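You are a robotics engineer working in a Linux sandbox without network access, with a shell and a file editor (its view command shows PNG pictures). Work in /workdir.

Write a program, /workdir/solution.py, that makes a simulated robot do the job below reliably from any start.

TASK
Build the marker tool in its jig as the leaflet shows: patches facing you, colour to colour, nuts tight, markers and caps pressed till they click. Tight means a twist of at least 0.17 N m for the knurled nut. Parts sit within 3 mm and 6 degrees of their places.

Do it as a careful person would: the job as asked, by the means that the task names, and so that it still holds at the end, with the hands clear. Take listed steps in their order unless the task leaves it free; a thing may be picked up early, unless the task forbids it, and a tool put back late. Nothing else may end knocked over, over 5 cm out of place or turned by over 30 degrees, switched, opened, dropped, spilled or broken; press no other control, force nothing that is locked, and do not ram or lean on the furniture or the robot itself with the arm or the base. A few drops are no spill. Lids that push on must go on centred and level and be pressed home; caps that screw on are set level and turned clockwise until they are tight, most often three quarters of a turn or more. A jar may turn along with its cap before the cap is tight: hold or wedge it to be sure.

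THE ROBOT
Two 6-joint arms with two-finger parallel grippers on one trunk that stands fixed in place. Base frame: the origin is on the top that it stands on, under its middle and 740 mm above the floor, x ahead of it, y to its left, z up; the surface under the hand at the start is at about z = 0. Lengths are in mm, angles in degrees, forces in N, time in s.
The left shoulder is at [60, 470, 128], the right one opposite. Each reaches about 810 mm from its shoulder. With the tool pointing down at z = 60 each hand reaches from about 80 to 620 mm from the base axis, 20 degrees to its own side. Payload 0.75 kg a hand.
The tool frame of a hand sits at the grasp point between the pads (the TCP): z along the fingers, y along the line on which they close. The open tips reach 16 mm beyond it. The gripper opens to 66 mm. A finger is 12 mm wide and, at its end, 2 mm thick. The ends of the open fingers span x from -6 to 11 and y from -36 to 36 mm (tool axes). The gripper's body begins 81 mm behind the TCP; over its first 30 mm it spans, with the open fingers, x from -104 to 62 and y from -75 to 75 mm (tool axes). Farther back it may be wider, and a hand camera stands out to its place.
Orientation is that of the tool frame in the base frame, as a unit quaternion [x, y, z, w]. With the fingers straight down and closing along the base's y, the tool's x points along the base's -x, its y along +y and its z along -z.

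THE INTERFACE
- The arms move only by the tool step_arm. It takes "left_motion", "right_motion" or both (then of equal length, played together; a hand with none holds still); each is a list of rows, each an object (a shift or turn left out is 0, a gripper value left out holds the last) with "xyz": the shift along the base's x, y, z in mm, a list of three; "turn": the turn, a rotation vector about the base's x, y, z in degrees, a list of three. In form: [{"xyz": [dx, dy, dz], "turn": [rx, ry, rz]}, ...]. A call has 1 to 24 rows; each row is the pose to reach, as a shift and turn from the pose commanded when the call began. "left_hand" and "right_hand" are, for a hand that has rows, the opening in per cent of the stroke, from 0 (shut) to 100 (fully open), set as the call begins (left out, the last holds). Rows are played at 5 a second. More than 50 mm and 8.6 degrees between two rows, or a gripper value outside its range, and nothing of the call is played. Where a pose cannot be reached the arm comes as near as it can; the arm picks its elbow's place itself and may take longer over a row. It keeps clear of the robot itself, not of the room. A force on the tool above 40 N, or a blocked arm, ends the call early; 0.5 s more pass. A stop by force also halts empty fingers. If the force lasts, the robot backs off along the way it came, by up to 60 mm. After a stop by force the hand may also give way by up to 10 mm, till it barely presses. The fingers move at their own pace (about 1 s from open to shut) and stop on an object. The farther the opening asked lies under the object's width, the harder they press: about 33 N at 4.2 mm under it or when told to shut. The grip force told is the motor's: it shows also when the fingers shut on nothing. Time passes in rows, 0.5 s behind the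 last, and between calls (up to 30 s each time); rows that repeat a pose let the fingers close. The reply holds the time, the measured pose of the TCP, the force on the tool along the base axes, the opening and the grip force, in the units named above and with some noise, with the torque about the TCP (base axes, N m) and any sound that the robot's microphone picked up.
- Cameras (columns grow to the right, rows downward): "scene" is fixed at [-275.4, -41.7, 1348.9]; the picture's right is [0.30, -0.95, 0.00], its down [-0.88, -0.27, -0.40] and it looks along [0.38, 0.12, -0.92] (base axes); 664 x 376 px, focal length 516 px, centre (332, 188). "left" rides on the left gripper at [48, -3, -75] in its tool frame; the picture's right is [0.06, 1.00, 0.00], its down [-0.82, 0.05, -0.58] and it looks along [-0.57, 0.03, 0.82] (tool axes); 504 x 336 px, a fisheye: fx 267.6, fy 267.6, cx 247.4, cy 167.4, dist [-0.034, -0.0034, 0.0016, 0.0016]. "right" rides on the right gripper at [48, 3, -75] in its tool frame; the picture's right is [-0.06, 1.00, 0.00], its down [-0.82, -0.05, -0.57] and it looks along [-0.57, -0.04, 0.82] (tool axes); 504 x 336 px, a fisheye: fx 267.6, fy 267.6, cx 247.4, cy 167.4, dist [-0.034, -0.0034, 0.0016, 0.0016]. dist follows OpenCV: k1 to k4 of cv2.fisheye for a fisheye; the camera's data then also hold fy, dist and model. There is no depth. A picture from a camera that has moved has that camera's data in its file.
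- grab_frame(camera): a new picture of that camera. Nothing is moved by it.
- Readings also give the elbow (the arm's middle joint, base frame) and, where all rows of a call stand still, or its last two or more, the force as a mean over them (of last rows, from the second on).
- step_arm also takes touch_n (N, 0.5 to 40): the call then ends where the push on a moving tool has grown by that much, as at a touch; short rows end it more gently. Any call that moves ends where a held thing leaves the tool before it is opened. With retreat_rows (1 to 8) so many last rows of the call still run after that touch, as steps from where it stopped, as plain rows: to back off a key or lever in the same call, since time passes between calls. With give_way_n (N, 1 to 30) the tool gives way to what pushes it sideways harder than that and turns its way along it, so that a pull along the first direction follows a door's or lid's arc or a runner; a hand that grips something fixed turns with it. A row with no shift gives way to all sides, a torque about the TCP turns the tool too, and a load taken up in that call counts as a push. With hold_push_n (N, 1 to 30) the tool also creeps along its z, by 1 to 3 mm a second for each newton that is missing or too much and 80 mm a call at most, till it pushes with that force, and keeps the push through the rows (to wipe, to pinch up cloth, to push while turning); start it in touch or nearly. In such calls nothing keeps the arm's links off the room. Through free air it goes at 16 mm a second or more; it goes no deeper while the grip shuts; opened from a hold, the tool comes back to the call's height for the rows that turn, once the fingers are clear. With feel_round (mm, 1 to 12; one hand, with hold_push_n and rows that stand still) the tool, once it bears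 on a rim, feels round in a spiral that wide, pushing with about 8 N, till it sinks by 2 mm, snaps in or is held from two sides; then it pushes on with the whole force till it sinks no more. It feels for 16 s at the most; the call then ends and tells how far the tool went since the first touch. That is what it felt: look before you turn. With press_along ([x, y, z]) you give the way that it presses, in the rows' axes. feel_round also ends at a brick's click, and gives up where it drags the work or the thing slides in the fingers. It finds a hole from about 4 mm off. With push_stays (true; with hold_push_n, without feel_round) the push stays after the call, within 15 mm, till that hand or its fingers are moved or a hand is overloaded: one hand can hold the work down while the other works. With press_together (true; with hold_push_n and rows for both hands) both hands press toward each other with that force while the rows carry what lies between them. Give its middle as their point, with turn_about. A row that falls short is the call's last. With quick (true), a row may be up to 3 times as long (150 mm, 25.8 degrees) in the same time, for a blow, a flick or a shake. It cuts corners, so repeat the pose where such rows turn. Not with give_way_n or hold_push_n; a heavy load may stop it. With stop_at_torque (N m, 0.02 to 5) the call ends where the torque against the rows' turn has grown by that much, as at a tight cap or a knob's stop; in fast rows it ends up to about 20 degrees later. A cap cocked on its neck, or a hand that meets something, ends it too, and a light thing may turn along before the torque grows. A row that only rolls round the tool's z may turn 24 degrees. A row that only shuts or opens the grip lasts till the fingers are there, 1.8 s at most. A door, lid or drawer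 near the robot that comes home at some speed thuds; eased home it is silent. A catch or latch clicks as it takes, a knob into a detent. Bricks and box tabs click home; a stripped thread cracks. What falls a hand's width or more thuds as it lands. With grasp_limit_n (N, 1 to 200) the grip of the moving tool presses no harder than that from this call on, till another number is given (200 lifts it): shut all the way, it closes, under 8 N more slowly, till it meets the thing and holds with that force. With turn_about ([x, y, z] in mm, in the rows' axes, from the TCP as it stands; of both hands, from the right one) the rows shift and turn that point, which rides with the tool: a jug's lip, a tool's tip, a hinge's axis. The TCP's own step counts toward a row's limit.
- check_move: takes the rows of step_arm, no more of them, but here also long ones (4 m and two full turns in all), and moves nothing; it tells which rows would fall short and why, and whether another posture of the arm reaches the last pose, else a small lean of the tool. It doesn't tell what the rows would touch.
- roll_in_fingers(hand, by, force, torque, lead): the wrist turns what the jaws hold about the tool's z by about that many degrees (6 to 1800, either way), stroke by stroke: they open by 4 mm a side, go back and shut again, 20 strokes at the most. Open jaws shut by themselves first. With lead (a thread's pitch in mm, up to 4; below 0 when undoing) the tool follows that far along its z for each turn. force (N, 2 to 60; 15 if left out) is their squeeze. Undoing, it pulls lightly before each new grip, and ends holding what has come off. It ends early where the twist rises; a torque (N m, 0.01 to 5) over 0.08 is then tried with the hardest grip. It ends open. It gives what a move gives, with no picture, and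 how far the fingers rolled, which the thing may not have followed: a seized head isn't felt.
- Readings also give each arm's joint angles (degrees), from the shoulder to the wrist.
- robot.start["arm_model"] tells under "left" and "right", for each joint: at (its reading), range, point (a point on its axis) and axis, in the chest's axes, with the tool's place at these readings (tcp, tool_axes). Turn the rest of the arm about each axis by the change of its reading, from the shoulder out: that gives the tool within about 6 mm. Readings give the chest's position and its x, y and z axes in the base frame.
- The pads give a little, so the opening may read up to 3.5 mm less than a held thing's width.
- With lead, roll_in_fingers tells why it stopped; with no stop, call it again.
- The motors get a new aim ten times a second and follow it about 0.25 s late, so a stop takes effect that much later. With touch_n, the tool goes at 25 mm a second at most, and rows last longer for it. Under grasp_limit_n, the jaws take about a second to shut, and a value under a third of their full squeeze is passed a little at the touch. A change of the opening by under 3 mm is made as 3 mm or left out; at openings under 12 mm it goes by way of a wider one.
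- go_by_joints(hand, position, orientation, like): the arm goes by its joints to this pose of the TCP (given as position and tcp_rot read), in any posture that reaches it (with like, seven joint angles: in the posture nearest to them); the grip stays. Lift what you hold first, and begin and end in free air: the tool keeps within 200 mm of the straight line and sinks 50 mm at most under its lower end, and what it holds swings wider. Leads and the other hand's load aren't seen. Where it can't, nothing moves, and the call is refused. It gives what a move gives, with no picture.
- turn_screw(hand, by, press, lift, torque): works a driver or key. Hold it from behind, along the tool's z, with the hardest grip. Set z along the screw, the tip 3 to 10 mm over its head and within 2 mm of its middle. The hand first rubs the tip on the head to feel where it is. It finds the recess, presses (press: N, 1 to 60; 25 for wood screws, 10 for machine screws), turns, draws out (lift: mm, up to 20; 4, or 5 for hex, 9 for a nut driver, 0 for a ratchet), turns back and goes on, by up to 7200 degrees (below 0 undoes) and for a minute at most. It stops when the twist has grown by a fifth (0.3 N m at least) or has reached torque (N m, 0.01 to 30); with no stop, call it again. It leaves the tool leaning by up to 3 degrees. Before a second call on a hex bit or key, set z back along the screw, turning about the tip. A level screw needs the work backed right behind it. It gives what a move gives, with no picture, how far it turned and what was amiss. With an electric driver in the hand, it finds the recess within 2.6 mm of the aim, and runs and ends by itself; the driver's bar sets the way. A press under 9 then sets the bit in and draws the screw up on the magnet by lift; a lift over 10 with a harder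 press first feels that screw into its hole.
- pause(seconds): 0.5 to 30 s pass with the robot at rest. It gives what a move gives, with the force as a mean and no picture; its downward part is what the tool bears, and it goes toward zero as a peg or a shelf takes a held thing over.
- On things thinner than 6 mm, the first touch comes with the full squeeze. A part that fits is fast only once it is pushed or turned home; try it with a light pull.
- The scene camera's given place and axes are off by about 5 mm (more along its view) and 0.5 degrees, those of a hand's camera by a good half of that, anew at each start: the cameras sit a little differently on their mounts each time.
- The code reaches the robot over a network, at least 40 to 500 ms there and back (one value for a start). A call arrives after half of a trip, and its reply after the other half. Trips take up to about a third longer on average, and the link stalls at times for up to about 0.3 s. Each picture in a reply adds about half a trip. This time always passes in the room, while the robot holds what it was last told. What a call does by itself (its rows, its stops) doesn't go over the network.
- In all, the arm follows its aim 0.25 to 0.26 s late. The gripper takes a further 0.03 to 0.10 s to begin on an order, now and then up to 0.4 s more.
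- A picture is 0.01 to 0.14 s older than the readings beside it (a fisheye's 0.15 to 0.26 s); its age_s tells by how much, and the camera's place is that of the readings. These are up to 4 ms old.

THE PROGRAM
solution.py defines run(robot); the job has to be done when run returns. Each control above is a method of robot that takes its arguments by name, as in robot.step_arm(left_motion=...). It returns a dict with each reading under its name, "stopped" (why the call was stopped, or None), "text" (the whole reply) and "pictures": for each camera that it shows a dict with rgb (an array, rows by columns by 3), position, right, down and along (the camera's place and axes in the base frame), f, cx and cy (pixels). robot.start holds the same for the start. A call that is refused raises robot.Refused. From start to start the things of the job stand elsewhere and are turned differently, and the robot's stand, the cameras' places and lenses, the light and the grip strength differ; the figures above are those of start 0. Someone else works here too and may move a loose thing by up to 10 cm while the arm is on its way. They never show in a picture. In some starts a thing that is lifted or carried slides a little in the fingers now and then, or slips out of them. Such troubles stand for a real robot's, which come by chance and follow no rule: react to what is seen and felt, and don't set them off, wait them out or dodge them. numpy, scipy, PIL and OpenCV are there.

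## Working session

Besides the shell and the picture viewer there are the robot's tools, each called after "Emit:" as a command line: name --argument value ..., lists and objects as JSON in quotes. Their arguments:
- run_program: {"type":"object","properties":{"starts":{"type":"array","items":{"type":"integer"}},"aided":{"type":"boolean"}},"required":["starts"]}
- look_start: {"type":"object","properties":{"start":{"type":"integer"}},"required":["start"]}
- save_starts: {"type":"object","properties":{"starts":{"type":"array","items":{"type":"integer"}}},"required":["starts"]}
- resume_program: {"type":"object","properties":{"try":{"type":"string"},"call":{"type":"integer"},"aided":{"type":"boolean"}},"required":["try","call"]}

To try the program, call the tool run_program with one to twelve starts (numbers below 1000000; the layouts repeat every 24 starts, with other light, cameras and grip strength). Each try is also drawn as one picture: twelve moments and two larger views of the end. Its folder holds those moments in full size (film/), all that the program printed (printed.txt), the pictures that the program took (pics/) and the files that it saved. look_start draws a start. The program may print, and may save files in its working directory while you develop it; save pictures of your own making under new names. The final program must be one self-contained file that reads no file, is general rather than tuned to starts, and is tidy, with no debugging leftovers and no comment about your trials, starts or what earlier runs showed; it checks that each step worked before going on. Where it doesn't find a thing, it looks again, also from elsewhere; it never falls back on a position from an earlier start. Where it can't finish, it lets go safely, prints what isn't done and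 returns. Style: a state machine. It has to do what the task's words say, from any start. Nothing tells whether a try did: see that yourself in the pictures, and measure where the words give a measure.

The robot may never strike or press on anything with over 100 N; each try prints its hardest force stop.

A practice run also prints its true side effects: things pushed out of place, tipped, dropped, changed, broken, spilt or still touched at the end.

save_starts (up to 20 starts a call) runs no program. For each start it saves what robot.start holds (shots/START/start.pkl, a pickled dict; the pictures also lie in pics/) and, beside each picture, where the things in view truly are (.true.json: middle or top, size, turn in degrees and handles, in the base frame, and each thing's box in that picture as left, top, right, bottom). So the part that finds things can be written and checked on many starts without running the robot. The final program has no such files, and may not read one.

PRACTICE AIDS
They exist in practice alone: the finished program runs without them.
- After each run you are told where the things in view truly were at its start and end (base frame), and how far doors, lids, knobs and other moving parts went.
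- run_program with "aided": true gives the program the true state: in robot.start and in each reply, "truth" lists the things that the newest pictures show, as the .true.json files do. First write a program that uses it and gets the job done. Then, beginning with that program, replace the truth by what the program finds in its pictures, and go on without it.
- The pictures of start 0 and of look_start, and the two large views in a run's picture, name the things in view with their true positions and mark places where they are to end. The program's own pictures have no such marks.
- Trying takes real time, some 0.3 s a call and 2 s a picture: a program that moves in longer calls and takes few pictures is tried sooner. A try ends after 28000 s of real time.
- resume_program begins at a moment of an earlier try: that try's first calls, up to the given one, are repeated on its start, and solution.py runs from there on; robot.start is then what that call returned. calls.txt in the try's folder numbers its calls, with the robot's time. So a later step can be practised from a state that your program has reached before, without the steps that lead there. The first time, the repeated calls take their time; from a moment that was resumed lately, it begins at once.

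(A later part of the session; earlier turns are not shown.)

```bash
cd /workdir; cat src/h_find.py
```

```text
# ------------------------------------------------------------ finding things

BENCH = (0.0, 620.0, -290.0, 660.0)


class Chart:
    """A grid over a part of the bench, onto which the views are laid at a chosen height."""

    def __init__(self, views, bounds=BENCH, step=2.0):
        self.views, self.step = views, step
        self.xy = np.stack(np.meshgrid(np.arange(*bounds[:2], step), np.arange(*bounds[2:], step), indexing="ij"), -1)
        self.fields = {}

    def points(self, z):
        return np.dstack([self.xy, z + np.zeros(self.xy.shape[:2])])

    def laid(self, z, others=()):
        """For each view, its pixel under each cell, and how much it counts there."""
        points = self.points(z)
        for view in self.views:
            weight = np.clip((560 - np.linalg.norm(points - view.eye, axis=-1)) / 260, 0, 1)
            uv = np.zeros(self.xy.shape, np.float32)
            uv[weight > 0], seen = in_sight(view, points[weight > 0], others)
            weight[weight > 0] *= seen
            yield view, uv, weight.astype(np.float32)

    def edges(self, z):
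        """The edges at a height, as vectors of twice their direction."""
        if z not in self.fields:
            total, count = 0.0, 0.7
            for view, uv, weight in self.laid(z):
                image = np.log(cv2.GaussianBlur(sample(view.rgb, uv).astype(np.float32), (0, 0), 0.7) + 12)
                gx, gy = (cv2.Sobel(image, -1, *order) / 8 for order in ((0, 1), (1, 0)))
                field = np.dstack([(gx * gx - gy * gy).sum(2), 2 * (gx * gy).sum(2)])
                weight = cv2.erode(weight, np.ones((5, 5)))
                total += field * (weight / (np.hypot(field[..., 0], field[..., 1]) + 0.004))[..., None]
                count += weight
            self.fields[z] = cv2.GaussianBlur(total / count[..., None], (0, 0), 0.8)
        return self.fields[z]

    def peaks(self, score, count, apart):
        """The cells of the best scores that lie some way apart."""
        score, found = score.copy(), []
        for _ in range(count):
            cell = np.unravel_index(score.argmax(), score.shape)
            found.append(cell)
            score[np.linalg.norm(self.xy - self.xy[cell], axis=-1) < apart] = -np.inf
        return found

    def likely_poses(self, shape, base, levels, yaws, count=3):
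        """Upright poses at which a shape's level edges best match those of the chart."""
        half, scores = int(shape.radius / self.step + norm(shape.middle[:2]) / self.step) + 2, []
        for yaw in yaws:
            score = 0.0
            for level in levels:
                edges = shape.edges[(np.abs(shape.edges[:, 2] - level) < 0.1) & (np.abs(shape.edges[:, 5]) < 0.1)]
                at = np.rint(edges[:, :3] @ about(2, yaw).T / self.step).astype(int) + half
                twice = 2 * (np.arctan2(edges[:, 4], edges[:, 3]) + math.radians(yaw + 90))
                for k, part in enumerate((np.cos(twice), np.sin(twice))):
                    kernel = np.zeros((2 * half + 1,) * 2, np.float32)
                    np.add.at(kernel, (at[:, 0], at[:, 1]), part)
                    score += cv2.filter2D(self.edges(base + level)[..., k], -1, kernel, borderType=cv2.BORDER_CONSTANT)
            scores.append(score)
        best = np.argmax(scores, axis=0)
        return [flat_pose(*self.xy[c], base, yaws[best[c]]) for c in self.peaks(np.max(scores, axis=0), count, 25)]


def nearest_views(views, point, count=7, others=()):
    """The closest views that have a point in sight."""
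    around = point + np.array([(0, 0, 0), (25, 0, 0), (-25, 0, 0), (0, 25, 0), (0, -25, 0)])
    seeing = [v for v in views if norm(v.eye - point) < 520 and in_sight(v, around, others)[1].sum() > 1]
    return sorted(seeing, key=lambda v: norm(v.eye - point))[:count]


LEVELS = {"jig": (10, 84.5), "marker rack": (8.5, 40.5), "plate rack": (8,), "housing": (80,), "plate": (10,)}


def find_big(kind, chart, others, bases=(0.0,), yaws=range(0, 360, 4)):
    """The best pose of an upright thing with straight edges, and the share of its edges found."""
    shape, fits = SHAPES[kind], []
    for base in bases:
        for T in chart.likely_poses(shape, base, LEVELS[kind], yaws):
            views = nearest_views(chart.views, place(T, shape.middle))
            for turned in (T, T @ flat_pose(0, 0, 0, 180)) if kind in ("housing", "plate rack") else (T,):
                turned = shifted(turned, place(T, shape.middle) - place(turned, shape.middle))
                fits.append(fit_edges(shape, turned, views, (4, 4, 4, 1, 1, 3), others))
    return max(fits, key=lambda fit: fit[1])


# Colours are log(R / G), log(B / G), counted from a neutral grey.
HUES = {"orange": (0.64, -0.77), "purple": (0.44, 0.9), "teal": (-1.0, 0.05)}
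MAT_COLOUR = np.array([-0.18, 0.15])


def chroma(view):
    if "chroma" not in view.cache:
        light = np.log(cv2.GaussianBlur(view.rgb.astype(np.float32), (0, 0), 0.8) + 3)
        view.cache["chroma"] = light[..., ::2] - light[..., 1:2]
    return view.cache["chroma"] - view.arm.cast


def balance_colours(arm, views):
    """Takes a camera's colour cast from the mat, which fills most of the bench."""
    points, arm.cast = Chart([], (80, 460, -200, 560), 12).points(0).reshape(-1, 3), np.zeros(2, np.float32)
    seen = [sample(chroma(v), uv[ok]) for v in views if v.arm is arm for uv, ok in [in_sight(v, points)]]
    arm.cast = (np.median(np.vstack(seen), axis=0) - MAT_COLOUR).astype(np.float32)


def evidence(view, colour):
    """From 0 to 1, how much each pixel looks like a colour or, with none, like a spring's thin wire."""
    if ("evidence", colour) not in view.cache:
        if colour:
            a, b = HUES[colour]
            along, off = chroma(view) @ np.float32((a, b)), np.abs(chroma(view) @ np.float32((-b, a)))
            value = (along - 1.1 * np.maximum(off - 0.08, 0) - 0.22) / 0.2
        else:
            smooth = cv2.GaussianBlur(view.rgb, (0, 0), 0.8).astype(np.float32)
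            plain = cv2.GaussianBlur(cv2.medianBlur(view.rgb, 9), (0, 0), 0.8).astype(np.float32)
            fine = cv2.GaussianBlur(np.linalg.norm(smooth - plain, axis=2), (0, 0), 0.8)
            value = np.maximum(fine / np.median(fine[open_mask(view) > 0]) - 1.3, 0) / 4
            value = cv2.morphologyEx(value, cv2.MORPH_CLOSE, cv2.getStructuringElement(cv2.MORPH_ELLIPSE, (5, 5)))
        view.cache["evidence", colour] = np.clip(value, 0, 1 if colour else 9).astype(np.float32)
    return view.cache["evidence", colour]


def own_evidence(view, thing, colour):
    """A mask of the pixels where a known thing itself shows a colour or fine lines."""
    mask = np.zeros(view.rgb.shape[:2], np.uint8)
    if thing.kind == "housing" or thing.kind in ROUND and colour in (None, thing.colour):
        points = patch(BORES[COLOURS.index(colour)])[:, :3] if colour and thing.kind == "housing" else thing.shape.rims
        hull = cv2.convexHull(view.project(place(thing.T, points)).astype(np.int32))
        cv2.polylines(cv2.fillConvexPoly(mask, hull, 1), [hull], True, 1, 5)
    elif colour is None:
        for u, v in edge_samples(view, thing.shape, thing.T, spacing=2)[1]:
            cv2.circle(mask, (round(u), round(v)), 3, 1, -1)
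    return mask > 0


def unexplained(view, colour, others):
    """The pixels where the known things give no evidence of their own."""
    mask = open_mask(view) > 0
    for thing in others:
        if thing.kind in SHAPES and angle_between(thing.middle - view.eye, view.T[:3, 2]) < 85:
            key = "own", thing.kind, thing.T.tobytes(), colour
            if key not in view.cache:
                view.cache[key] = np.nonzero(own_evidence(view, thing, colour))
            mask[view.cache[key]] = False
    return mask.astype(np.float32)


BORE_RINGS = np.array([ring(z, 8)[::3, :3] for z in (0, 30)])


class Blob:
    """The evidence for a small part round one place, against which its outline is tried."""

    def __init__(self, views, colour, others, point, size):
        self.layers = []
        for view in views:
            far = norm(point - view.eye)
            grid = np.stack(np.meshgrid(np.arange(0, 504, 4), np.arange(0, 336, 4)), -1) + 1.5
            off = np.linalg.norm(grid - view.project(point), axis=-1)
            near = off < 1.3 * size * view.f / far + 6
            seen = near.astype(np.float32)
            seen[near] = in_sight(view, view.eye + view.rays(grid[near]) * (far - 16), others)[1]
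            seen = (cv2.resize(seen, view.rgb.shape[1::-1]) > 0.7) * unexplained(view, colour, others)
            value = evidence(view, colour)
            if colour is None:
                core = cv2.resize((off < 11 * view.f / far).astype(np.float32), view.rgb.shape[1::-1]) * seen > 0.5
                value = np.minimum(value / max(np.percentile(value[core], 40), 0.5), 1) if core.any() else value
            both = np.dstack([((2.6 if colour else 2) * value - 1) * seen, seen]) * (far / view.f) ** 2
            self.layers.append((view, np.cumsum(both, axis=1, dtype=np.float32)))

    def score(self, shape, T):
        hollow = self.measure(place(T, BORE_RINGS), True) if shape.clear else (0, 0)
        return self.measure(place(T, shape.rims))[0] - hollow[0]

    def measure(self, points, through=False):
        """The evidence inside the points' outline (or through two rings), less that against, and the area seen."""
        total = np.zeros(2)
        for view, sums in self.layers:
            uv = view.project(points).astype(np.float32)
            if through:
                area, uv = cv2.intersectConvexConvex(*map(cv2.convexHull, uv))
                if area < 4:
                    continue
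            hull = cv2.convexHull(uv)[:, 0]
            hull = np.vstack([hull, hull[:1]])
            run = np.r_[0, np.cumsum(np.hypot(*np.diff(hull, axis=0).T))]
            at = np.linspace(0, run[-1], 161)
            u, v = np.interp(at, run, hull[:, 0]), np.interp(at, run, hull[:, 1])
            total += (v[2::2] - v[:-2:2]) @ sample(sums, np.c_[np.clip(u[1::2] - 0.5, 0, 503), v[1::2]])
        return total

    def climb(self, shape, T, moves, scales=(3, 1.5, 0.7)):
        """Moves a pose by the given twists while its score grows."""
        best = self.score(shape, T)
        for scale in scales:
            for _ in range(5):
                before = best
                for move in np.vstack([moves, -moves]):
                    new = twisted(T, scale * move, place(T, shape.middle))
                    score = self.score(shape, new)
                    if score > best:
                        T, best = new, score
                if best == before:
                    break
        return T, best

    def contrast(self, shape, T):
        """How much more evidence there is inside the outline than round it, from 0 to about 1."""
        points = place(T, shape.rims)
        middle = place(T, shape.middle)
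        inner, outer = self.measure(points), self.measure(points + 9 * unit(points - middle))
        around = (outer[0] - inner[0] - 50) / (outer[1] - inner[1] + 100)
        if shape.clear:
            inner -= self.measure(place(T, BORE_RINGS), True)
        return (min(inner[0] / (inner[1] + 100), 1) - around) / 2


def support(things, xy):
    """The height of what a small part would rest on."""
    points = np.concatenate([xy, np.full(np.shape(xy)[:-1] + (1,), 4.0)], -1)
    height = np.zeros(points.shape[:-1])
    for thing in things:
        if thing.kind in ("jig", "marker rack", "plate rack"):
            height = np.where(thing.distance(points) < 1, thing.shape.boxes[0, 2, 1], height)
    return height


def is_lying(T):
    return abs(T[2, 2]) < 0.7


def lying_pose(shape, point, yaw):
    """A round part lying on a point with its z axis along a heading."""
    R = np.c_[-EZ, heading(yaw + 90), heading(yaw)]
    return pose(point + EZ * shape.rounds[:, 4].max() - R @ shape.middle, R)


SLIDES, SPIN = np.eye(6)[:2], np.eye(6)[5:] * 3


def refit(thing, views, others, slack=3.0):
    """A resting part's pose as the views show it, and how sure it is that it is there (above 0.4: it is)."""
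    shape, lying = thing.shape, is_lying(thing.T)
    if thing.kind == "spring":
        blob = Blob(views, None, others, thing.middle, 45)
        T, _ = blob.climb(shape, thing.T, np.vstack([SLIDES, SPIN]) if lying else SLIDES, (2, 1, 0.4))
        return T, blob.contrast(shape, T)
    tilt, rise = 0.5 if thing.kind in ROUND and not lying else 4.0, 0.25 if thing.kind == "nut" else 0.7
    T, share = fit_edges(shape, thing.T, views, (slack, slack, rise, tilt, tilt, slack), others, (6, 4, 3, 2, 1.5, 1, 1))
    if thing.kind == "nut":
        return T, min(share * 1.3, nut_likeness(T, views, others))
    return T, min(share * 1.3, 1.5 * colour_shown(thing, T, views, others) if thing.colour else 1)


def seated_pose(thing, views, others):
    """The pose of a part that is in its place or stands proud of it, and the share of its edges found."""
    spread = (0.5, 0.5, 3, 0.4, 0.4, 0.4) if thing.kind in ROUND else (2, 2, 3, 2, 2, 2)
    fits = [fit_edges(thing.shape, shifted(thing.T, up * EZ), views, spread, others, (6, 4, 3, 2, 1.5, 1, 1))
            for up in (0, 5, 10, 16)]
    return max(fits, key=lambda fit: fit[1] + 0.05 * (fit is fits[0]))


def best_reading(views, kinds, colour, others, point):
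    """The part, standing or lying, that best explains the views round a point, and how sure that is."""
    blob, tried = Blob(views, colour, others, point + 12 * EZ, 70), []
    for kind in kinds:
        shape = SHAPES[kind]
        lying = [lying_pose(shape, point, yaw) for yaw in range(0, 180 if len(shape.rounds) == 1 else 360, 15)]
        for T, moves in ((pose(point), SLIDES), (max(lying, key=lambda T: blob.score(shape, T)), [*SLIDES, *SPIN])):
            T, score = blob.climb(shape, T, np.array(moves), (4, 2, 1))
            tried.append([Thing(kind, shape, T, colour), blob.contrast(shape, T), score])
    most = max(score for _, _, score in tried)
    for reading in tried:
        if colour and reading[1] > 0.4 and reading[2] > 0.6 * most:
            reading[0].T, reading[1] = refit(reading[0], views, others)
        elif colour:
            reading[1] = 0.0
    return max(tried, key=lambda reading: max(reading[1], 0) * reading[2])[:2]


def find_blobs(chart, kinds, colour, others, count):
    """Things of some kinds where a colour, or wire, stands out; each with its contrast, the best first."""
    floor = support(others, chart.xy)
    total, weights = 0.0, 0.0
    for view, uv, weight in chart.laid(floor + 10, others):
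        weight = weight * sample(unexplained(view, colour, others), uv, cv2.INTER_NEAREST)
        spread = lambda image: cv2.GaussianBlur(image, (0, 0), (3 if colour else 5) / chart.step)
        total = total + spread(sample(np.minimum(evidence(view, colour), 1), uv) * weight)
        weights = weights + spread(weight)
    score = total / (weights + 0.5) * (np.min([t.distance(chart.points(floor + 10)) for t in others], axis=0) > 4)
    found = []
    for cell in chart.peaks(score, count, 20):
        point = np.r_[chart.xy[cell], floor[cell]]
        if score[cell] > 0.2 and all(thing.distance(point + 10 * EZ) > 6 for thing, _ in found):
            thing, contrast = best_reading(nearest_views(chart.views, point + 10 * EZ, 6, others), kinds, colour, others, point)
            if all(norm(thing.middle - other.middle) > 14 for other, _ in found):
                found.append((thing, contrast))
    return sorted(found, key=lambda reading: -reading[1])


def nut_likeness(T, views, others):
    """Near 1 where the views show a grey disc with a dark hole in it."""
    disc, values = place(T, ring(16, 7.5)[::4, :3]), []
    for view in views:
        uv, seen = in_sight(view, np.vstack([place(T, (0, 0, 16)), disc]), others)
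        if seen.all():
            light, tint = sample(view.rgb, uv).mean(1), np.median(sample(chroma(view), uv[1:]), axis=0)
            values.append(min(3 * (1 - light[0] / np.percentile(light[1:], 20)), 1) * (norm(tint) < 0.15))
    return sum(values) / (len(values) + 0.3)


def find_nuts(chart, others):
    """Nuts standing on the bench or on a base, each with how likely it is, the best first."""
    shape, found = SHAPES["nut"], []
    for base in (0.0, 10.0):
        for T in chart.likely_poses(shape, base, (16,), (0,), 12):
            if abs(support(others, T[:2, 3]) - base) < 3 and min(t.distance(place(T, (0, 0, 12))) for t in others) > 4:
                views = nearest_views(chart.views, T[:3, 3], 6, others)
                T, share = fit_edges(shape, T, views, (3, 3, 1.5, 0.1, 0.1, 0.1), others, (3, 2, 1.5, 1))
                found.append((Thing("nut", shape, T), nut_likeness(T, views, others) * min(share / 0.4, 1)))
    return sorted(found, key=lambda reading: -reading[1])


def patches_match(T, views, others):
    """How well the housing's patches show where they would be at the pose T."""
    points, total = place(T, [(x, -17.5, 64) for x in BORES]), 0.0
    for view in views:
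        uv, seen = in_sight(view, points, [*others, Thing("housing", SHAPES["housing"], T)], -0.3)
        total += seen @ [2 * sample(evidence(view, colour), at[None])[0] - 1 for colour, at in zip(COLOURS, uv)]
    return total


def find_leaflet(bench, points, views, others):
    """The leaflet leans back behind the jig; its print gives most of the scene's points."""
    points = place(inverse(bench), points)
    x, y, z = points[(points[:, 0] > 200) & (points[:, 2] > 5) & (np.abs(points[:, 1]) < 240)].T
    A, usual = np.c_[np.ones(len(x)), y, z], np.array([248, 0, 0.58])
    plane, firm = usual, np.diag([0.01, 400, 25])
    for scale in (20, 10, 5, 3, 2, 2):
        weighted = A.T / (1 + ((x - A @ plane) / scale) ** 2) ** 2
        plane = np.linalg.solve(weighted @ A + firm, weighted @ x + firm @ usual)
    R = about(2, -math.degrees(math.atan(plane[1]))) @ about(1, math.degrees(math.atan(plane[2])))
    sheet, T = Shape([(0, 1, -210, 210, 0, 297)]), bench @ pose((plane[0], 0, 0), R)
    views = sorted(views, key=lambda view: -len(edge_samples(view, sheet, T)[0]))[:6]
    T, _ = max((fit_edges(sheet, T @ pose((0, side, 0)), views, (1, 8, 4, 0.3, 0.3, 0.3), others, (5, 3, 1.5), T[:3, :3])
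                for side in range(-40, 41, 10)), key=lambda fit: fit[1])
    return Thing("leaflet", Shape([(0, 160, -216, 216, 0, 305), (-12, 0, -216, 216, -14, 8)]), T)


def open_end_lead(thing, views, others):
    """Above 0 where the hole of a cap or plunger shows at the end at which its pose has it."""
    top, lead = thing.shape.rounds[:, 3].max(), 0.0
    for z, out, hollow in ((0, -1, thing.kind == "cap"), (top, 1, thing.kind != "cap")):
        for view in views:
            toward = place(inverse(thing.T), view.eye) - (0, 0, z)
            facing, side = out * unit(toward)[2], unit(toward * (1, 1, 0)) * 7
            points = [(0, 0, z)] + [(*(about(2, a) @ side)[:2], z - out * 5) for a in (-40, 0, 40)]
            uv, seen = in_sight(view, place(thing.T, points), others)
            if facing > 0.25 and seen.all():
                light = np.log(sample(view.rgb, uv).max(1) + 3.0)
                dark = np.clip((light[1:].min() - light[0] - 0.4) / 0.25, -1, 1)
                lead += (dark if hollow else -dark) * facing * (200 / norm(toward)) ** 2
    return lead


def end_for_end(thing):
    return thing.T @ twisted(pose(), np.r_[0, 0, 0, 180, 0, 0], thing.shape.middle)


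def colour_shown(thing, T, views, others):
    """The share of a round part's coloured body that shows its colour, were it at the pose T."""
    z0, z1 = thing.shape.rounds[0, 2:4]
    points, total, count = place(T, np.linspace(z0 + 4, z1 - 4, 12)[:, None] * EZ), 0.0, 0.2
    for view in nearest_views(views, points[-1], 6, others):
        uv, seen = in_sight(view, points, others, 3.0)
        sideways = 1 - (unit(view.eye - points[-1]) @ T[:3, 2]) ** 2
        total += sideways * sample(evidence(view, thing.colour), uv[seen]).sum()
        count += sideways * seen.sum()
    return total / count
```

```bash
cd /workdir; cat src/i_grasp.py src/k_cell.py
```

```text
# ----------------------------------------------------------- planning grasps

PAD_MIDDLE, FINGER_END = 2.7, 15.5
HOVER = 42.0
LEFT_SHOULDER = Linkage("left").shoulder
# For each kind: its width in the fingers, the height of the grasp and that of the fingertips
# when the tool is upright, and how far it is lifted to come free.
GRIPS = {"housing": (34, 68, 59, 30), "plate": (34, 5.5, 1.8, 35), "spring": (20.4, 22, 17.5, 40),
         "plunger": (18, 43, 37, 40), "nut": (23.2, 11, 6, 40), "marker": (11.4, 58, 50, 48), "cap": (15.2, 31, 24, 45)}
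LEANS = {"housing": (0, 15, -15, 30, -30), "plate": (0, 8, -8), "nut": (0,),
         "marker": (0, 15, 25, 35, 45, 55, 65, 75)}
ANY_LEAN = (0, 15, -15, 30, -30, 45, -45, 55, -55, 65, -65, 78, -78, 90, -90, 105, -105)


class Grasp:
    """A thing's pose in the hand, its width there, the point between the pads, and a cost."""

    def __init__(self, R, point, pad, width, cost):
        self.hold, self.point, self.width, self.cost = inverse(pose(point - R @ pad, R)), point, width, cost


def grasps_of(thing, target, ferry):
    """The ways to hold a thing. One that is only ferried may be held at any slant, or end to end."""
    width, height, tips, _ = GRIPS[thing.kind]
    pad_x, lying = 0.5 if thing.kind == "nut" else PAD_MIDDLE, is_lying(thing.T)

    def pad(slant):
        deep, slant = height - tips, math.radians(abs(slant))
        if lying:
            deep = min(deep, (thing.shape.rounds[0, 4] - 1 - 5.5 * math.sin(slant)) / max(math.cos(slant), 0.1))
        return np.array([pad_x, 0, FINGER_END - deep])

    leans = ANY_LEAN if ferry and thing.kind in ROUND else LEANS.get(thing.kind, ANY_LEAN[:11])
    for lean, look in itertools.product(leans, (0,) if thing.kind in ROUND else (0, 180)):
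        if not lying or abs(lean) > 33:
            cost = ((abs(lean) - 90 * is_lying(target)) / 22) ** 2 + 3 * (lean < -20 and not ferry)
            yield Grasp(tool_turn(look, lean), height * EZ, pad(90 - abs(lean)), width, cost)
    if lying and is_lying(target) and thing.kind in ("spring", "plunger", "cap"):
        length = np.ptp(thing.shape.rims[:, 2])
        for slant, side in itertools.product((0, 15, -15, 30, -30, 42, -42), (1, -1)):
            R = about(2, slant) @ np.c_[-side * EY, -side * EZ, EX]
            yield Grasp(R, thing.shape.middle, pad(slant), length, 2 + (slant / 22) ** 2)


def spins_of(thing, T):
    """The poses that are as good as T, by the thing's symmetry."""
    if thing.kind not in ROUND:
        return [T @ flat_pose(0, 0, 0, a) for a in ((0, 180) if thing.kind == "plate" else (0,))]
    if is_lying(T):
        level = unit(np.cross(EZ, T[:3, 2]))
        return [pose(T[:3, 3], np.c_[np.cross(y, T[:3, 2]), y, T[:3, 2]]) for y in (level, -level)]
    return [T @ flat_pose(0, 0, 0, a) for a in range(0, 360, 15)]


def sources_of(thing):
    """The equal poses at which a thing may be taken."""
    sources = spins_of(thing, thing.T)
    if thing.kind == "spring" and is_lying(thing.T):
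        sources += spins_of(thing, end_for_end(thing))
    return sources


def reachable(arm, T):
    """The joint readings for a pose in the usual posture, or None."""
    return next((q for q in arm.solutions(T, 6) if q[4] > 14 and q[2] > 30), None)


def strain(q):
    return (abs(q[5]) / 150) ** 4 + (q[3] / 45) ** 2 + (max(55 - q[2], 0) / 15) ** 2 + (max(40 - q[4], 0) / 20) ** 2


def crowding(room, arm, q, width, thing):
    """A cost for how close the hand comes to other things; infinite where it would touch."""
    balls = body_balls(arm, q, width)
    fingers, floor = balls[:, 3] == 0, support(room.standing(), balls[:, :2])
    if (balls[:, 2] - floor).min() < -1:
        return math.inf
    balls[:, 2] = np.maximum(balls[:, 2], floor + 3)
    gaps = room.gaps(balls, [thing])
    finger_gap = gaps[fingers].min()
    body_gap = min(gaps[~fingers].min(), (balls[~fingers, 2] - balls[~fingers, 3]).min(), guard_gap(arm, q, width))
    return math.inf if finger_gap < 0.8 or body_gap < 3 else 6 / (finger_gap + 1) + 25 / (body_gap + 2)


def backed(T, distance):
    return T @ pose((0, 0, -distance))


def best_approach(room, arm, thing, poses, grasp, rise):
    """Of a thing's equal poses, the one best worked at with a grasp: (cost, pose, opening)."""
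    best, options = (math.inf, None, None), []
    for T in poses:
        tool = T @ inverse(grasp.hold)
        qs = [reachable(arm, at) for at in (tool, backed(tool, HOVER), shifted(tool, rise * EZ))]
        if all(q is not None and np.abs(q - qs[0]).max() < 60 for q in qs):
            options.append((max(strain(q) for q in qs), T, qs))
    for cost, T, qs in sorted(options, key=lambda option: option[0]):
        for spare in (20, 12, 7):
            width, total = min(grasp.width + spare, 66), cost + 14 / spare
            for q, share in zip(qs, (1, 0.2, 0.2)):
                if total < best[0]:
                    total += share * crowding(room, arm, q, width, thing)
            if total < best[0]:
                best = total, T, width
    return best


class Plan:
    """How an arm takes a thing (at one of its equal poses) and where it puts it."""

    def __init__(self, cost, arm, grasp, source, opening, target, release):
        self.cost, self.arm, self.grasp = cost, arm, grasp
        self.source, self.opening, self.target, self.release = source, opening, target, release


def plan_move(room, arm, thing, target, rise, ferry=False):
    """The best plan to bring a thing to a target from a height above it, or None."""
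    sources, best = sources_of(thing), None
    for grasp in grasps_of(thing, target, ferry):
        if best is None or grasp.cost < best.cost:
            take = best_approach(room, arm, thing, sources, grasp, GRIPS[thing.kind][3])
            if take[1] is not None:
                put = best_approach(room, arm, thing, spins_of(thing, target), grasp, rise)
                cost = grasp.cost + take[0] + put[0]
                if cost < (best.cost if best else math.inf):
                    best = Plan(cost, arm, grasp, *take[1:], *put[1:])
    return best


def free_spots(room, thing, arm):
    """Free places on the bench where an arm may set a thing down for the left one, the best first."""
    points = Chart([], (120, 440, -80, 460), 20).points(10).reshape(-1, 3)
    gaps = np.min([t.distance(points) for t in room.standing(thing)], axis=0) - thing.shape.radius
    reach = lambda shoulder: np.linalg.norm((points - shoulder)[:, :2], axis=1)
    cost = 900 / np.clip(gaps, 1e-3, 70) + sum(np.maximum(np.abs(reach(shoulder) - 360) - 110, 0) ** 2 / 400
                                               for shoulder in (arm.shoulder, LEFT_SHOULDER))
    spots = []
    for i in np.argsort(cost):
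        if cost[i] < 110 and all(norm(points[i, :2] - spot[:2]) > 35 for spot in spots):
            spots.append(points[i] * (1, 1, 0))
    return spots[:8]


def resting_poses(thing, spot, lying):
    if lying:
        return [lying_pose(thing.shape, spot, yaw) for yaw in range(0, 360, 45)]
    return [flat_pose(*spot, yaw) for yaw in ((0,) if thing.kind in ROUND else range(0, 360, 45))]


def plan_aside(room, arm, left, thing, goal, rise):
    """A plan to set a thing down on the bench, from where the left arm can bring it to its goal; or None."""
    if all(best_approach(room, arm, thing, sources_of(thing), grasp, 30)[1] is None for grasp in grasps_of(thing, thing.T, True)):
        return None
    for spot in free_spots(room, thing, arm):
        options, was = [], thing.T
        for thing.T in resting_poses(thing, spot, thing.kind in ("cap", "marker") or is_lying(was)):
            onward = plan_move(room, left, thing, goal, rise)
            if onward is not None:
                options.append((onward.cost, thing.T))
        thing.T = was
        for _, T in sorted(options, key=lambda option: option[0]):
            plan = plan_move(room, arm, thing, T, 50, True)
            if plan is not None:
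                return plan
    return None


def viewpoint(room, arm, point, look, far, skip, slant):
    """Joint readings from which the camera sees a point well, about along a heading; or None."""
    options = []
    for swing, lean, more in itertools.product((0, 25, -25, 55, -55), (5, -12, 22, 40), (0, 45, 100)):
        options.append((abs(swing) / 30 + abs(lean - slant) / 25 + more / 35, look + swing, lean, far + more))
    for _, toward, lean, distance in sorted(options):
        R = tool_turn(toward, lean)
        eye = point - distance * R @ arm.mount[:3, :3] @ unit([0, -0.26, 1])
        q = reachable(arm, pose(eye - R @ arm.true_mount()[:3, 3], R))
        if q is not None and room.clearance(arm, q, 66) > 10:
            if not any(t.hides(eye, point[None], 4)[0] for t in room.standing(*skip)):
                return q
    return None


# ------------------------------------------------------------------ the cell

PARK = {"left": (300, 470, 260), "right": (300, -470, 260)}
# Place of the tool, heading of the camera, lean and its heading.
SURVEY = {
    "left": [((190, 270, 200), -15, -20, -5), ((180, 140, 210), 0, -25, -20), ((190, 260, 210), 25, 20, -155),
             ((350, 110, 180), 70, 25, -110), ((420, 470, 210), 155, -25, 170), ((340, 420, 210), 25, -25, 30),
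             ((260, 440, 220), 15, -20, 0), ((410, 460, 190), 25, 30, -145), ((220, 430, 180), -45, 0, 0),
             ((170, 80, 210), 125, 30, -35), ((390, 280, 210), 165, 20, -20), ((410, 490, 250), -170, 30, 20)],
    "right": [((390, -110, 230), -65, 20, 100), ((390, -40, 200), -35, 25, 130), ((160, 30, 200), 5, 20, 160),
              ((170, -110, 220), 95, -20, 90), ((310, -100, 190), 95, -20, 85), ((320, -180, 190), 100, 5, -55),
              ((350, -170, 200), 160, 20, -35), ((410, -100, 230), -180, 30, -25)],
}


class Cell:
    """The two arms in their room, and what they have found there."""

    def __init__(self, robot):
        self.robot, self.room = robot, Room()
        self.left, self.right = self.arms = [Arm(self, side) for side in ("left", "right")]
        self.views, self.combings, self.clicks = [], 0, 0
        self.jig = None

    def call(self, name, **arguments):
        reply = getattr(self.robot, name)(**arguments)
        if reply.get("heard"): print("  HEARD", reply["heard"])  # DEV
        self.clicks += any(word in str(reply.get("heard")) for word in ("snap", "click"))
        if "left_position" in reply:
            for arm in self.arms:
                arm.take(reply)
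                if arm.load is not None:
                    arm.load.T = arm.T @ arm.hold
        return reply

    def picture(self, arm):
        return View(arm, self.call("grab_frame", camera=arm.side)["pictures"][arm.side])

    def travel(self, arm, q, rest=2, width=None):
        """Goes to joint readings through free air, after the other arm has made room."""
        for other in self.arms:
            if other is not arm and q is not None:
                self.park(other)
        self.go(arm, q, rest, width)

    def park(self, arm):
        if norm(arm.T[:3, 3] - PARK[arm.side]) > 40:
            self.go(arm, reachable(arm, pose(PARK[arm.side], tool_turn(0))), 0)

    def go(self, arm, q, rest, width=None):
        way = None if q is None else self.room.way(arm, q, max(arm.width, width or 0))
        if way is None:
            raise Trouble(f"the {arm.side} arm has no free way")
        arm.follow(way, rest=rest, width=width)

    def look_from(self, arm, q):
        self.travel(arm, q, width=66 if arm.load is None else None)
        return self.picture(arm)

    def arm_for(self, point):
        return self.left if point[1] > -30 else self.right

    def look_at(self, point, looks, far=150.0, skip=(), slant=5):
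        """Views of a point along about the given headings."""
        arm, views = self.arm_for(point), []
        for look in looks:
            q = viewpoint(self.room, arm, point, look, far, skip, slant)
            if q is not None and self.room.way(arm, q, 66, False) is not None:
                views.append(self.look_from(arm, q))
        return views

    def look_over(self):
        """Views of the whole bench, with both hands."""
        views = []
        for arm in self.arms:
            for point, *turns in SURVEY[arm.side]:
                for lift in (0, 50):
                    q = reachable(arm, pose(point + lift * EZ, tool_turn(*turns)))
                    if q is not None and self.room.clearance(arm, q, 66) > 5 and self.room.way(arm, q, 66, False) is not None:
                        views.append(self.look_from(arm, q))
                        break
        return views

    def comb(self):
        """Closer views of the whole bench, from other sides each time."""
        self.combings += 1
        views = []
        for row, y in enumerate(range(540, -240, -130)):
            for column, x in enumerate((150, 310, 470)[::1 - 2 * (row % 2)]):
                point = np.array([x, y, 0.0])
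                swing = wrap(100 * (row + column) + 70 * self.combings, 240)
                views += self.look_at(point, [azimuth(point - self.arm_for(point).shoulder) + swing], 240, self.room.things)
        return views

    def add(self, kind, T, colour=None, shape=None):
        self.room.things.append(Thing(kind, shape or SHAPES[kind], T, colour))
        return self.room.things[-1]

    def survey(self):
        """Looks over the bench with both hands, calibrates the arms and finds the large things."""
        room = self.room
        unknown = [self.add("bench", pose(), shape=Shape([(30, 600, -700, 600, 0, 135)])),
                   self.add("leaflet", pose((455, 200, 0), about(1, 30)), shape=Shape([(0, 10, -260, 260, 0, 330)]))]
        try:
            self.views = self.look_over()
        finally:
            room.things = [t for t in room.things if t not in unknown]
        points = calibrate(self.arms, self.views)
        for arm in self.arms:
            balance_colours(arm, self.views)
        jig, share = find_big("jig", Chart(self.views, (80, 420, 0, 400)), [], yaws=range(78, 103, 3))
        if share < 0.4:
            raise Trouble("the jig was not found")
        for arm in self.arms:
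            arm.fix[14] -= jig[2, 3]
        for view in self.views:
            view.set_pose(shifted(view.T, -jig[2, 3] * EZ))
        self.jig = self.add("jig", flat_pose(*jig[:2, 3], 0, yaw_of(jig) - 180))
        bench = self.jig.T @ flat_pose(0, 0, 0, 90)
        room.wall = place(bench, (0, 436, 0))[1]
        self.add("other kit", bench, shape=Shape([(-60, 215, -900, -405, 0, 100), (250, 420, -900, -535, 0, 260)]))
        room.things.append(find_leaflet(bench, points - jig[2, 3] * EZ, self.views, room.standing()))
        chart = Chart(self.views, step=2.5)
        for kind, yaws in (("marker rack", range(-150, -30, 4)), ("plate rack", range(-150, -30, 4))):
            T, share = find_big(kind, chart, room.standing(), yaws=yaws)
            if share > 0.35:
                self.add(kind, T)

    @property
    def holes(self):
        return [t.T @ pose((x, 0, 8.5)) for t in self.room.things if t.kind == "marker rack" for x in (-52, 0, 52)]

    def fill_rack(self, markers):
        """Takes markers that did not show to stand in the rack's other holes, till a closer look tells."""
        free = [T for T in self.holes if all(m.T is None or norm(m.T - T) > 5 for m in markers)]
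        for marker, T in zip([m for m in markers if m.T is None], free):
            marker.T = T

    def detect(self, lost, views, bounds=BENCH, blanks=()):
        """Looks for lost parts in the views, the plainest kinds first. Blanks are places known to be empty."""
        room, fine, coarse = self.room, Chart(views, bounds, 2.0), Chart(views, bounds, 3.0)
        of = lambda *kinds: [part for part in lost if part.kind in kinds and part.T is None]
        for part in lost:
            part.T = None
        for part in of("housing"):
            T, share = find_big("housing", fine, room.standing(), yaws=range(0, 180, 4))
            if share > 0.4:
                others = room.standing()
                part.T = max((T, T @ flat_pose(0, 0, 0, 180)), key=lambda T: patches_match(T, views, others))
        for part in of("plate"):
            T, share = find_big("plate", fine, room.standing(), (16.0, 0.0), range(0, 180, 4))
            part.T = T if share > 0.4 else None
        for part in of("marker"):
            shown = [colour_shown(part, T, views, room.standing()) for T in self.holes]
            part.T = self.holes[np.argmax(shown)] if max(shown, default=0) > 0.3 else None
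        if of("nut"):
            for part, (found, likeness) in zip(of("nut"), find_nuts(fine, room.standing())):
                part.T = found.T if likeness > 0.5 else None
        for colour in COLOURS + (None,):
            wanted = [part for part in of("plunger", "cap", "marker", "spring") if part.colour == colour]
            kinds = sorted({part.kind for part in wanted})
            readings = find_blobs(coarse, kinds, colour, room.standing(), 5 if colour else 10) if wanted else []
            for found, contrast in readings:
                part = next((part for part in wanted if part.kind == found.kind and part.T is None), None)
                if part is not None and contrast > 0.4 and all(norm(found.middle - p) > 15 for p in blanks):
                    part.T = found.T
```

```bash
cd /workdir; cat src/l_hands.py src/m_job.py
```

```text
# ------------------------------------------------------------------ handling

STROKE = 160.0
TIGHT = 0.28  # N m as read, of which the wrist's own friction takes up to 0.08


class Lost(Trouble):
    """A part is not where it was thought to be."""


class Hand:
    """One arm taking one part and bringing it somewhere, by a plan."""

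    def __init__(self, cell, part, plan):
        self.cell, self.room, self.part, self.plan, self.arm = cell, cell.room, part, plan, plan.arm
        self.goal, self.taken = plan.target, None

    @property
    def holding(self):
        return self.arm.opening == 0 and -5 < self.arm.width - self.plan.grasp.width < 2.5

    @property
    def part_pose(self):
        return self.arm.T @ self.arm.hold

    @property
    def height(self):
        return self.part_pose[2, 3] - self.goal[2, 3]

    def tool_at(self, above):
        """The tool's pose with the part at a height above its goal."""
        return shifted(self.goal, above * EZ) @ inverse(self.arm.hold)

    def pick(self):
        arm, part, plan = self.arm, self.part, self.plan
        spin = inverse(part.T) @ plan.source
        tool = lambda: part.T @ spin @ inverse(plan.grasp.hold)
        self.cell.travel(arm, reachable(arm, backed(tool(), HOVER)), width=plan.opening)
        views = []
        for distance in (20, 0):
            views.append(self.cell.picture(arm))
            T, sure = refit(part, views, self.room.standing(part))
            print("  pick", part, twist_between(part.T, T), round(sure, 2))  # DEV
            if sure < 0.4:
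                raise Lost(f"the {part} is not where it was")
            part.T = T
            arm.move(backed(tool(), distance), 14, rest=2)
        arm.settle(tool(), side=0.9, height=0.9, tries=4)
        arm.grip(0, 5, grasp_limit_n=200)
        hold = inverse(arm.T) @ part.T @ spin
        print("  grip", arm.width, twist_between(plan.grasp.hold, hold))  # DEV
        if not self.holding:
            raise Lost(f"the {part} is not between the fingers")
        self.taken = shifted(hold, -place(hold, self.plan.grasp.point)[1] * EY)
        arm.load, arm.hold = part, self.taken
        arm.move(shifted(arm.T, GRIPS[part.kind][3] * EZ), 12, rest=2)
        self.look()

    def look(self):
        """Takes a picture, and from it how the part sits in the fingers."""
        arm, part = self.arm, self.part
        view = self.cell.picture(arm)
        if not self.holding:
            raise Lost(f"the {part} has left the fingers")
        if not part.shape.clear:
            fit = lambda slid, spread, reaches: fit_edges(part.shape, shifted(view.tool @ self.taken, -slid * EZ), [view], spread,
                                                          (), reaches, view.tool[:3, :3], self.plan.grasp.point)
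            fits = [fit(0, (0.4, 0.4, 0.5, 1, 0.6, 1), (4, 3, 2, 1.5, 1, 1))]
            fits += [fit(slid, (1.5, 0.4, 1.5, 1, 4, 1), (8, 5, 3, 2, 1.5, 1, 1)) for slid in (0, 4, 9)]
            T, share = max(fits, key=lambda fit: fit[1] + 0.08 * (fit is fits[0]))
            print("  hold", twist_between(self.taken, inverse(view.tool) @ T), np.round([f[1] for f in fits], 2), arm.width)  # DEV
            if share > 0.25:
                arm.hold = inverse(view.tool) @ T
        return view

    def carry(self, rise):
        self.cell.travel(self.arm, reachable(self.arm, self.tool_at(rise)))

    def align(self, entry, anchor, tip=(0, 0, 0)):
        """Brings the part to just above where it enters, measuring it against the anchor on the way."""
        arm, planned = self.arm, self.plan.target
        for above, side in ((entry + 11, 2.0), (entry + 4, 0.7)):
            arm.move(self.tool_at(above), 14, rest=2)
            arm.settle(self.tool_at(above), place(arm.hold, tip), side, 2.0, 3)
            view = self.look()
            T, share = fit_edges(anchor.shape, anchor.T, [view], (0.7, 0.7, 0.5, 0.1, 0.1, 0.2), self.room.standing(anchor))
            if share > 0.3:
                self.goal = shifted(planned, place(T @ inverse(anchor.T), planned[:3, 3]) - planned[:3, 3])
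            print("  anchor", twist_between(planned, self.goal), round(share, 2))  # DEV
        ok = arm.settle(self.tool_at(entry + 3), place(arm.hold, tip), 0.4, 1.5)
        print("  aligned", ok, place(self.part_pose, tip) - place(self.goal, tip), turn_of(self.part_pose[:3, :3] @ self.goal[:3, :3].T))  # DEV

    def sink(self, above, speed=4.0):
        """Lowers the part toward a height above its goal. Returns the height that it gets to."""
        reply = self.arm.move(self.tool_at(above), speed, free=False)
        print("  sink", above, twist_between(self.goal, self.part_pose), self.arm.force, reply["stopped"])  # DEV
        if not self.holding:
            raise Lost(f"the {self.part} has left the fingers")
        return self.height

    def feel(self, force, wide):
        """Presses the part down, feeling round for the way in."""
        reply = self.arm.play([self.arm.aim_q] * 2, hold_push_n=force, feel_round=wide, press_along=[0, 0, -1])
        print("  feel", twist_between(self.goal, self.part_pose), (reply["stopped"] or "")[:150])  # DEV
        return self.height

    def insert(self, entry, end):
        """Takes the part from just above its entry down to a height above its goal."""
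        if self.sink(entry - 7, 3) > entry - 5 or self.arm.force[2] > 9:
            if self.feel(5, 3) > entry - 7 and self.feel(5, 5) > entry - 7:
                raise Trouble(f"the {self.part} does not go in")
        if self.height > end + 1.5:
            self.sink(end)

    def press(self):
        """Presses the part straight down, harder and harder, till it clicks. Returns whether it did."""
        arm, before = self.arm, self.cell.clicks
        self.sink(-1, 3)
        touch = arm.aim_q
        for force in (10, 16, 22, 27, 32):
            if self.cell.clicks > before or arm.force[2] > 32:
                break
            aims = arm.subdivide([touch + arm.bend(-force * EZ, self.part_pose[:3, 3])], 3)
            stopped = arm.play(aims + aims[-1:] * 2)["stopped"]
            print("  press", force, twist_between(self.goal, self.part_pose), arm.force, stopped)  # DEV
            if stopped:
                raise Trouble(f"pressing the {self.part} was stopped: {stopped}")
        arm.play(arm.subdivide([touch], 6))
        return self.cell.clicks > before

    def roll(self, q6, step, **options):
        """Turns the last joint alone, by a step a row."""
        first = self.arm.aim_q
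        angles = np.linspace(first[5], q6, math.ceil(abs(q6 - first[5]) / step) + 2)[1:]
        reply = self.arm.play([np.r_[first[:5], angle] for angle in (*angles, q6)], **options)
        if options: print("  roll", round(self.arm.q[5]), self.arm.force, self.arm.torque, (reply["stopped"] or "")[:70])  # DEV
        return reply

    def regrip(self, q6, force):
        """Lets go of a nut on its stud, looks where it is and takes it again with the wrist turned back."""
        arm, nut = self.arm, self.part
        arm.load = None
        arm.grip(34, 3)
        nut.T, share = fit_edges(nut.shape, nut.T, [self.cell.picture(arm)], (0.7, 0.7, 2, 1, 1, 1), reaches=(6, 4, 3, 2, 1.5, 1))
        print("  nut", twist_between(self.goal, nut.T), round(share, 2), arm.T[:3, 3] - nut.T[:3, 3])  # DEV
        nut.T = shifted(self.goal, np.clip(nut.T[2, 3] - self.goal[2, 3], 0, 6) * EZ)
        self.roll(q6, 22)
        arm.settle(pose(nut.T[:3, 3] + self.plan.grasp.hold[2, 3] * EZ, arm.T[:3, :3]), side=1, height=1.2, tries=3)
        arm.grip(0, 3, grasp_limit_n=force)
        if not self.holding:
            raise Lost("the nut is not on its stud")

    def screw(self):
        """Spins a nut down its stud, stroke by stroke, and tightens it on its seat."""
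        self.roll(-STROKE, 20, stop_at_torque=0.15)
        for _ in range(12):
            self.regrip(STROKE, 15)
            if self.roll(-STROKE, 20, stop_at_torque=0.15)["stopped"] and self.tighten():
                return
        raise Trouble("the nut does not get tight")

    def tighten(self):
        """Turns the nut slowly with a firm grip. Returns whether it bears the twist."""
        arm, firm = self.arm, 0
        self.regrip(60, 200)
        for _ in range(12):
            self.roll(arm.aim_q[5] - 3, 3)
            firm = firm + 1 if arm.torque[2] > TIGHT else 0
            print("  tighten", arm.torque[2])  # DEV
            if firm == 2:
                self.roll(arm.q[5], 3)
                return True
        return False

    def set_down(self):
        self.carry(50)
        self.arm.move(self.tool_at(12), 14, rest=2)
        self.look()
        self.arm.settle(self.tool_at(5), side=2, height=1.5, tries=2)
        self.sink(-0.3, 3)
        self.release()

    def release(self):
        arm = self.arm
        arm.grip(None, 2)
        arm.load = None
        arm.grip(self.plan.release, 4, grasp_limit_n=200)
        arm.move(backed(arm.T, HOVER), 12, rest=2)

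    def withdraw(self, rise):
        """Takes the hand out of a tight place, with the part if it still holds it. Returns whether it does."""
        arm, part = self.arm, self.part
        arm.grip(None, 2)
        if arm.load is not None and not self.holding:
            arm.load = None
            part.T = shifted(part.T, (10 - place(part.T, part.shape.rims)[:, 2].min()) * EZ)
        if arm.load is None and arm.opening == 0 and arm.width > 2:
            arm.grip(arm.width + 10, 4, grasp_limit_n=200)
        T = backed(arm.T, HOVER) if arm.load is None else shifted(arm.T, np.clip(rise - self.height, 0, 70) * EZ)
        if self.room.clearance(arm, arm.q, arm.width) < 15 and arm.line(T) is not None:
            arm.move(T, 10, rest=2)
        return arm.load is not None


# ------------------------------------------------------------------- the job

# For each kind: its height in the housing when let go, how far above that it enters, and its carrying height.
FITS = {"housing": (0, 10, 90), "spring": (64.5, 15.5, 45), "plunger": (46.5, 33.5, 65), "plate": (80, 18, 50),
        "nut": (90, 8, 40), "marker": (56, 40, 65), "cap": (142.3, 36, 60)}
MOST_TROUBLES = 9


class Step:
    """A part, and where along the housing it belongs."""

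    def __init__(self, part, x=0.0):
        self.part, self.x = part, x
        self.done, self.lost, self.troubles, self.blanks = False, False, 0, []


class Job:
    """The state machine. Each state is a method that returns the next one."""

    def __init__(self, robot):
        self.cell = cell = Cell(robot)
        self.room = cell.room
        coloured = lambda kind: [Step(cell.add(kind, None, colour), x) for colour, x in zip(COLOURS, BORES)][::-1]
        self.steps = ([Step(cell.add("housing", None))] + [Step(cell.add("spring", None), x) for x in BORES]
                      + coloured("plunger") + [Step(cell.add("plate", None))]
                      + [Step(cell.add("nut", None), x) for x in STUDS] + coloured("marker") + coloured("cap"))
        self.step, self.housing = self.steps[0], self.steps[0].part
        self.hand = self.trouble = None
        self.aside = False

    def run(self, state=None):
        state = state or self.survey
        for _ in range(60 * len(self.steps)):
            try:
                state = state()
            except (Trouble, self.cell.robot.Refused) as trouble:
                print(f"trouble: {trouble}")
                self.trouble, state = trouble, self.recover
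            if state is None:
                break
        undone = [str(step.part) for step in self.steps if not step.done]
        print("not done: " + ", ".join(undone) if undone else "the marker tool is built")

    @property
    def part(self):
        return self.step.part

    @property
    def goal(self):
        frame = self.housing.T if self.steps[0].done else self.cell.jig.T @ pose(SEAT * EZ)
        return frame @ pose((self.step.x, 0, FITS[self.part.kind][0]))

    @property
    def anchor(self):
        """The thing that takes the part."""
        if self.part is self.housing:
            return self.cell.jig
        kind = {"nut": "plate", "marker": "plunger", "cap": "marker"}.get(self.part.kind, "housing")
        return next(s.part for s in self.steps if s.part.kind == kind and s.part.colour in (None, self.part.colour))

    def survey(self):
        parts = [step.part for step in self.steps]
        self.cell.survey()
        self.cell.detect(parts, self.cell.views)
        print([str(s.part) for s in self.steps if s.part.T is None])  # DEV
        self.cell.fill_rack([part for part in parts if part.kind == "marker"])
        return self.choose

    def choose(self):
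        self.hand = None
        _keep(self.cell.robot, self, str(self.step and self.step.part))  # DEV
        pending = [step for step in self.steps if not step.done]
        if not pending:
            return self.finish
        unseen = [step for step in pending if step.part.T is None and step.troubles < 2]
        in_the_way = [step for step in pending[1:] if pending[0].part is self.housing and self.on_jig(step.part)]
        self.step = (unseen + in_the_way + pending)[0]
        self.aside = self.step is not pending[0]
        if _STOP(self): return None  # DEV
        return self.search if self.step.lost or self.part.T is None else self.inspect

    def on_jig(self, part):
        return part.T is not None and np.all(np.abs(place(inverse(self.cell.jig.T), part.middle)[:2]) < (105, 50))

    def search(self):
        """Looks for the part round where it was last seen, then all over the bench for all that is missing."""
        cell, part, step = self.cell, self.part, self.step
        if part.T is not None:
            x, y, _ = point = part.middle * (1, 1, 0)
            out = azimuth(point - cell.arm_for(point).shoulder)
            views = cell.look_at(point, out + np.array([-80, -25, 25, 80]), 230, self.room.things)
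            cell.detect([part], views, (x - 140, x + 140, y - 140, y + 140), step.blanks)
        if part.T is None:
            missing = [s.part for s in self.steps if not s.done and s.part.T is None]
            cell.detect(missing, cell.comb(), blanks=step.blanks)
        if part.T is None:
            raise Trouble(f"the {part} was not found")
        print("  found", part, part.middle)  # DEV
        step.lost = False
        return self.choose

    def inspect(self):
        """Looks closely at a spring, which shows faintly, and at the ends of a part that lies."""
        part = self.part
        if part.kind == "spring":
            point = np.r_[part.middle[:2], support(self.room.standing(), part.middle[:2])]
            out = azimuth(point - self.cell.arm_for(point).shoulder)
            views = self.cell.look_at(part.middle, (out - 50, out + 50), skip=[part], slant=22)
            found, sure = best_reading(views, ("spring",), None, self.room.standing(part), point)
            print("  inspect", part, found.middle, is_lying(found.T), len(views), round(sure, 2))  # DEV
            if sure < 0.4:
                self.step.blanks.append(part.middle)
                raise Lost("there is no spring where one was thought to be")
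            part.T = found.T
        elif is_lying(part.T):
            views = self.cell.look_at(part.middle, azimuth(part.axis) + np.array([0, 180]), skip=[part], slant=22)
            T, sure = refit(part, views, self.room.standing(part))
            if sure < 0.4:
                raise Lost(f"the {part} is not where it was")
            part.T = T
            print("  inspect", part, len(views), round(sure, 2), open_end_lead(part, views, self.room.standing(part)))  # DEV
            if part.kind != "marker" and open_end_lead(part, views, self.room.standing(part)) < 0:
                part.T = end_for_end(part)
        return self.plan

    def plan(self):
        """Plans to bring the part to its place or, failing that, to where the left arm can get at it."""
        cell, part, rise = self.cell, self.part, FITS[self.part.kind][2]
        plan = None if self.aside else plan_move(self.room, cell.left, part, self.goal, rise)
        self.aside = plan is None
        for arm in sorted(cell.arms, key=lambda arm: norm(part.middle - arm.shoulder)):
            plan = plan or plan_aside(self.room, arm, cell.left, part, self.goal, rise)
        if plan is None:
            raise Trouble(f"there is no way to take the {part}")
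        print(part, plan.arm.side, "aside" * self.aside, "cost %.1f lean %.0f" % (plan.cost, angle_between(plan.grasp.hold[:3, 2], -EZ)), plan.opening, plan.release)  # DEV
        self.hand = Hand(cell, part, plan)
        return self.pick

    def pick(self):
        self.hand.pick()
        return self.set_aside if self.aside else self.fit

    def set_aside(self):
        self.hand.set_down()
        return self.choose

    def fit(self):
        hand, kind = self.hand, self.part.kind
        _, entry, rise = FITS[kind]
        hand.carry(rise)
        hand.align(entry, self.anchor, (0, 0, 65 * (kind == "housing")))
        if _STOP(self, "aligned"): return None  # DEV
        if kind == "housing":
            hand.sink(3)
            hand.sink(-3)
        elif kind == "nut":
            hand.sink(4.5, 3)
            return self.screw
        else:
            hand.insert(entry, 4 * (kind in ("marker", "cap")))
            if kind in ("marker", "cap"):
                return self.press
        hand.release()
        return self.check

    def press(self):
        if not self.hand.press():
            raise Trouble(f"the {self.part} did not click")
        self.hand.release()
        return self.check

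    def screw(self):
        self.hand.screw()
        self.hand.release()
        return self.check

    def check(self):
        """Makes sure by sight that the part is in its place."""
        cell, part = self.cell, self.part
        self.hand = None
        if part.kind == "spring":
            cell.picture(cell.left)
            part.T, self.step.done = None, True
            return self.choose
        goal, others = self.goal, self.room.standing(part)
        part.T = max(spins_of(part, goal), key=lambda T: np.trace(T[:3, :3].T @ part.T[:3, :3]))
        views = [] if part is self.housing else [cell.picture(cell.left)]
        for looks in ((-50, 50), (-90, 0)) if part is self.housing else ((), (-50, 50)):
            views += cell.look_at(part.middle + 10 * EZ, looks, 170, self.room.things, 22)
            T, share = seated_pose(part, views, others)
            print("  check", twist_between(part.T, T), round(share, 2))  # DEV
            if share > 0.3 and norm(T[:3, 3] - goal[:3, 3]) < 3 and angle_between(T[:3, 2], goal[:3, 2]) < 4:
                part.T, self.step.done = T if part is self.housing else part.T, True
                return self.choose
        if share > 0.3:
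            part.T = T
            raise Trouble(f"the {part} is not seated")
        raise Lost(f"the {part} is not in its place")

    def recover(self):
        """Gets the hand clear, and goes on from what it holds."""
        step, hand = self.step, self.hand
        step.troubles += 1
        if step.troubles > MOST_TROUBLES:
            return self.finish if step.troubles < MOST_TROUBLES + 3 else None
        if self.cell.jig is None:
            return self.survey
        had = hand is not None and hand.arm.load is not None
        if hand is not None and hand.withdraw(FITS[self.part.kind][2]):
            return self.set_aside if self.aside else self.fit
        step.lost = had or isinstance(self.trouble, Lost)
        return self.choose

    def finish(self):
        for arm in self.cell.arms:
            self.cell.park(arm)
        return None


def run(robot):
    Job(robot).run()
```

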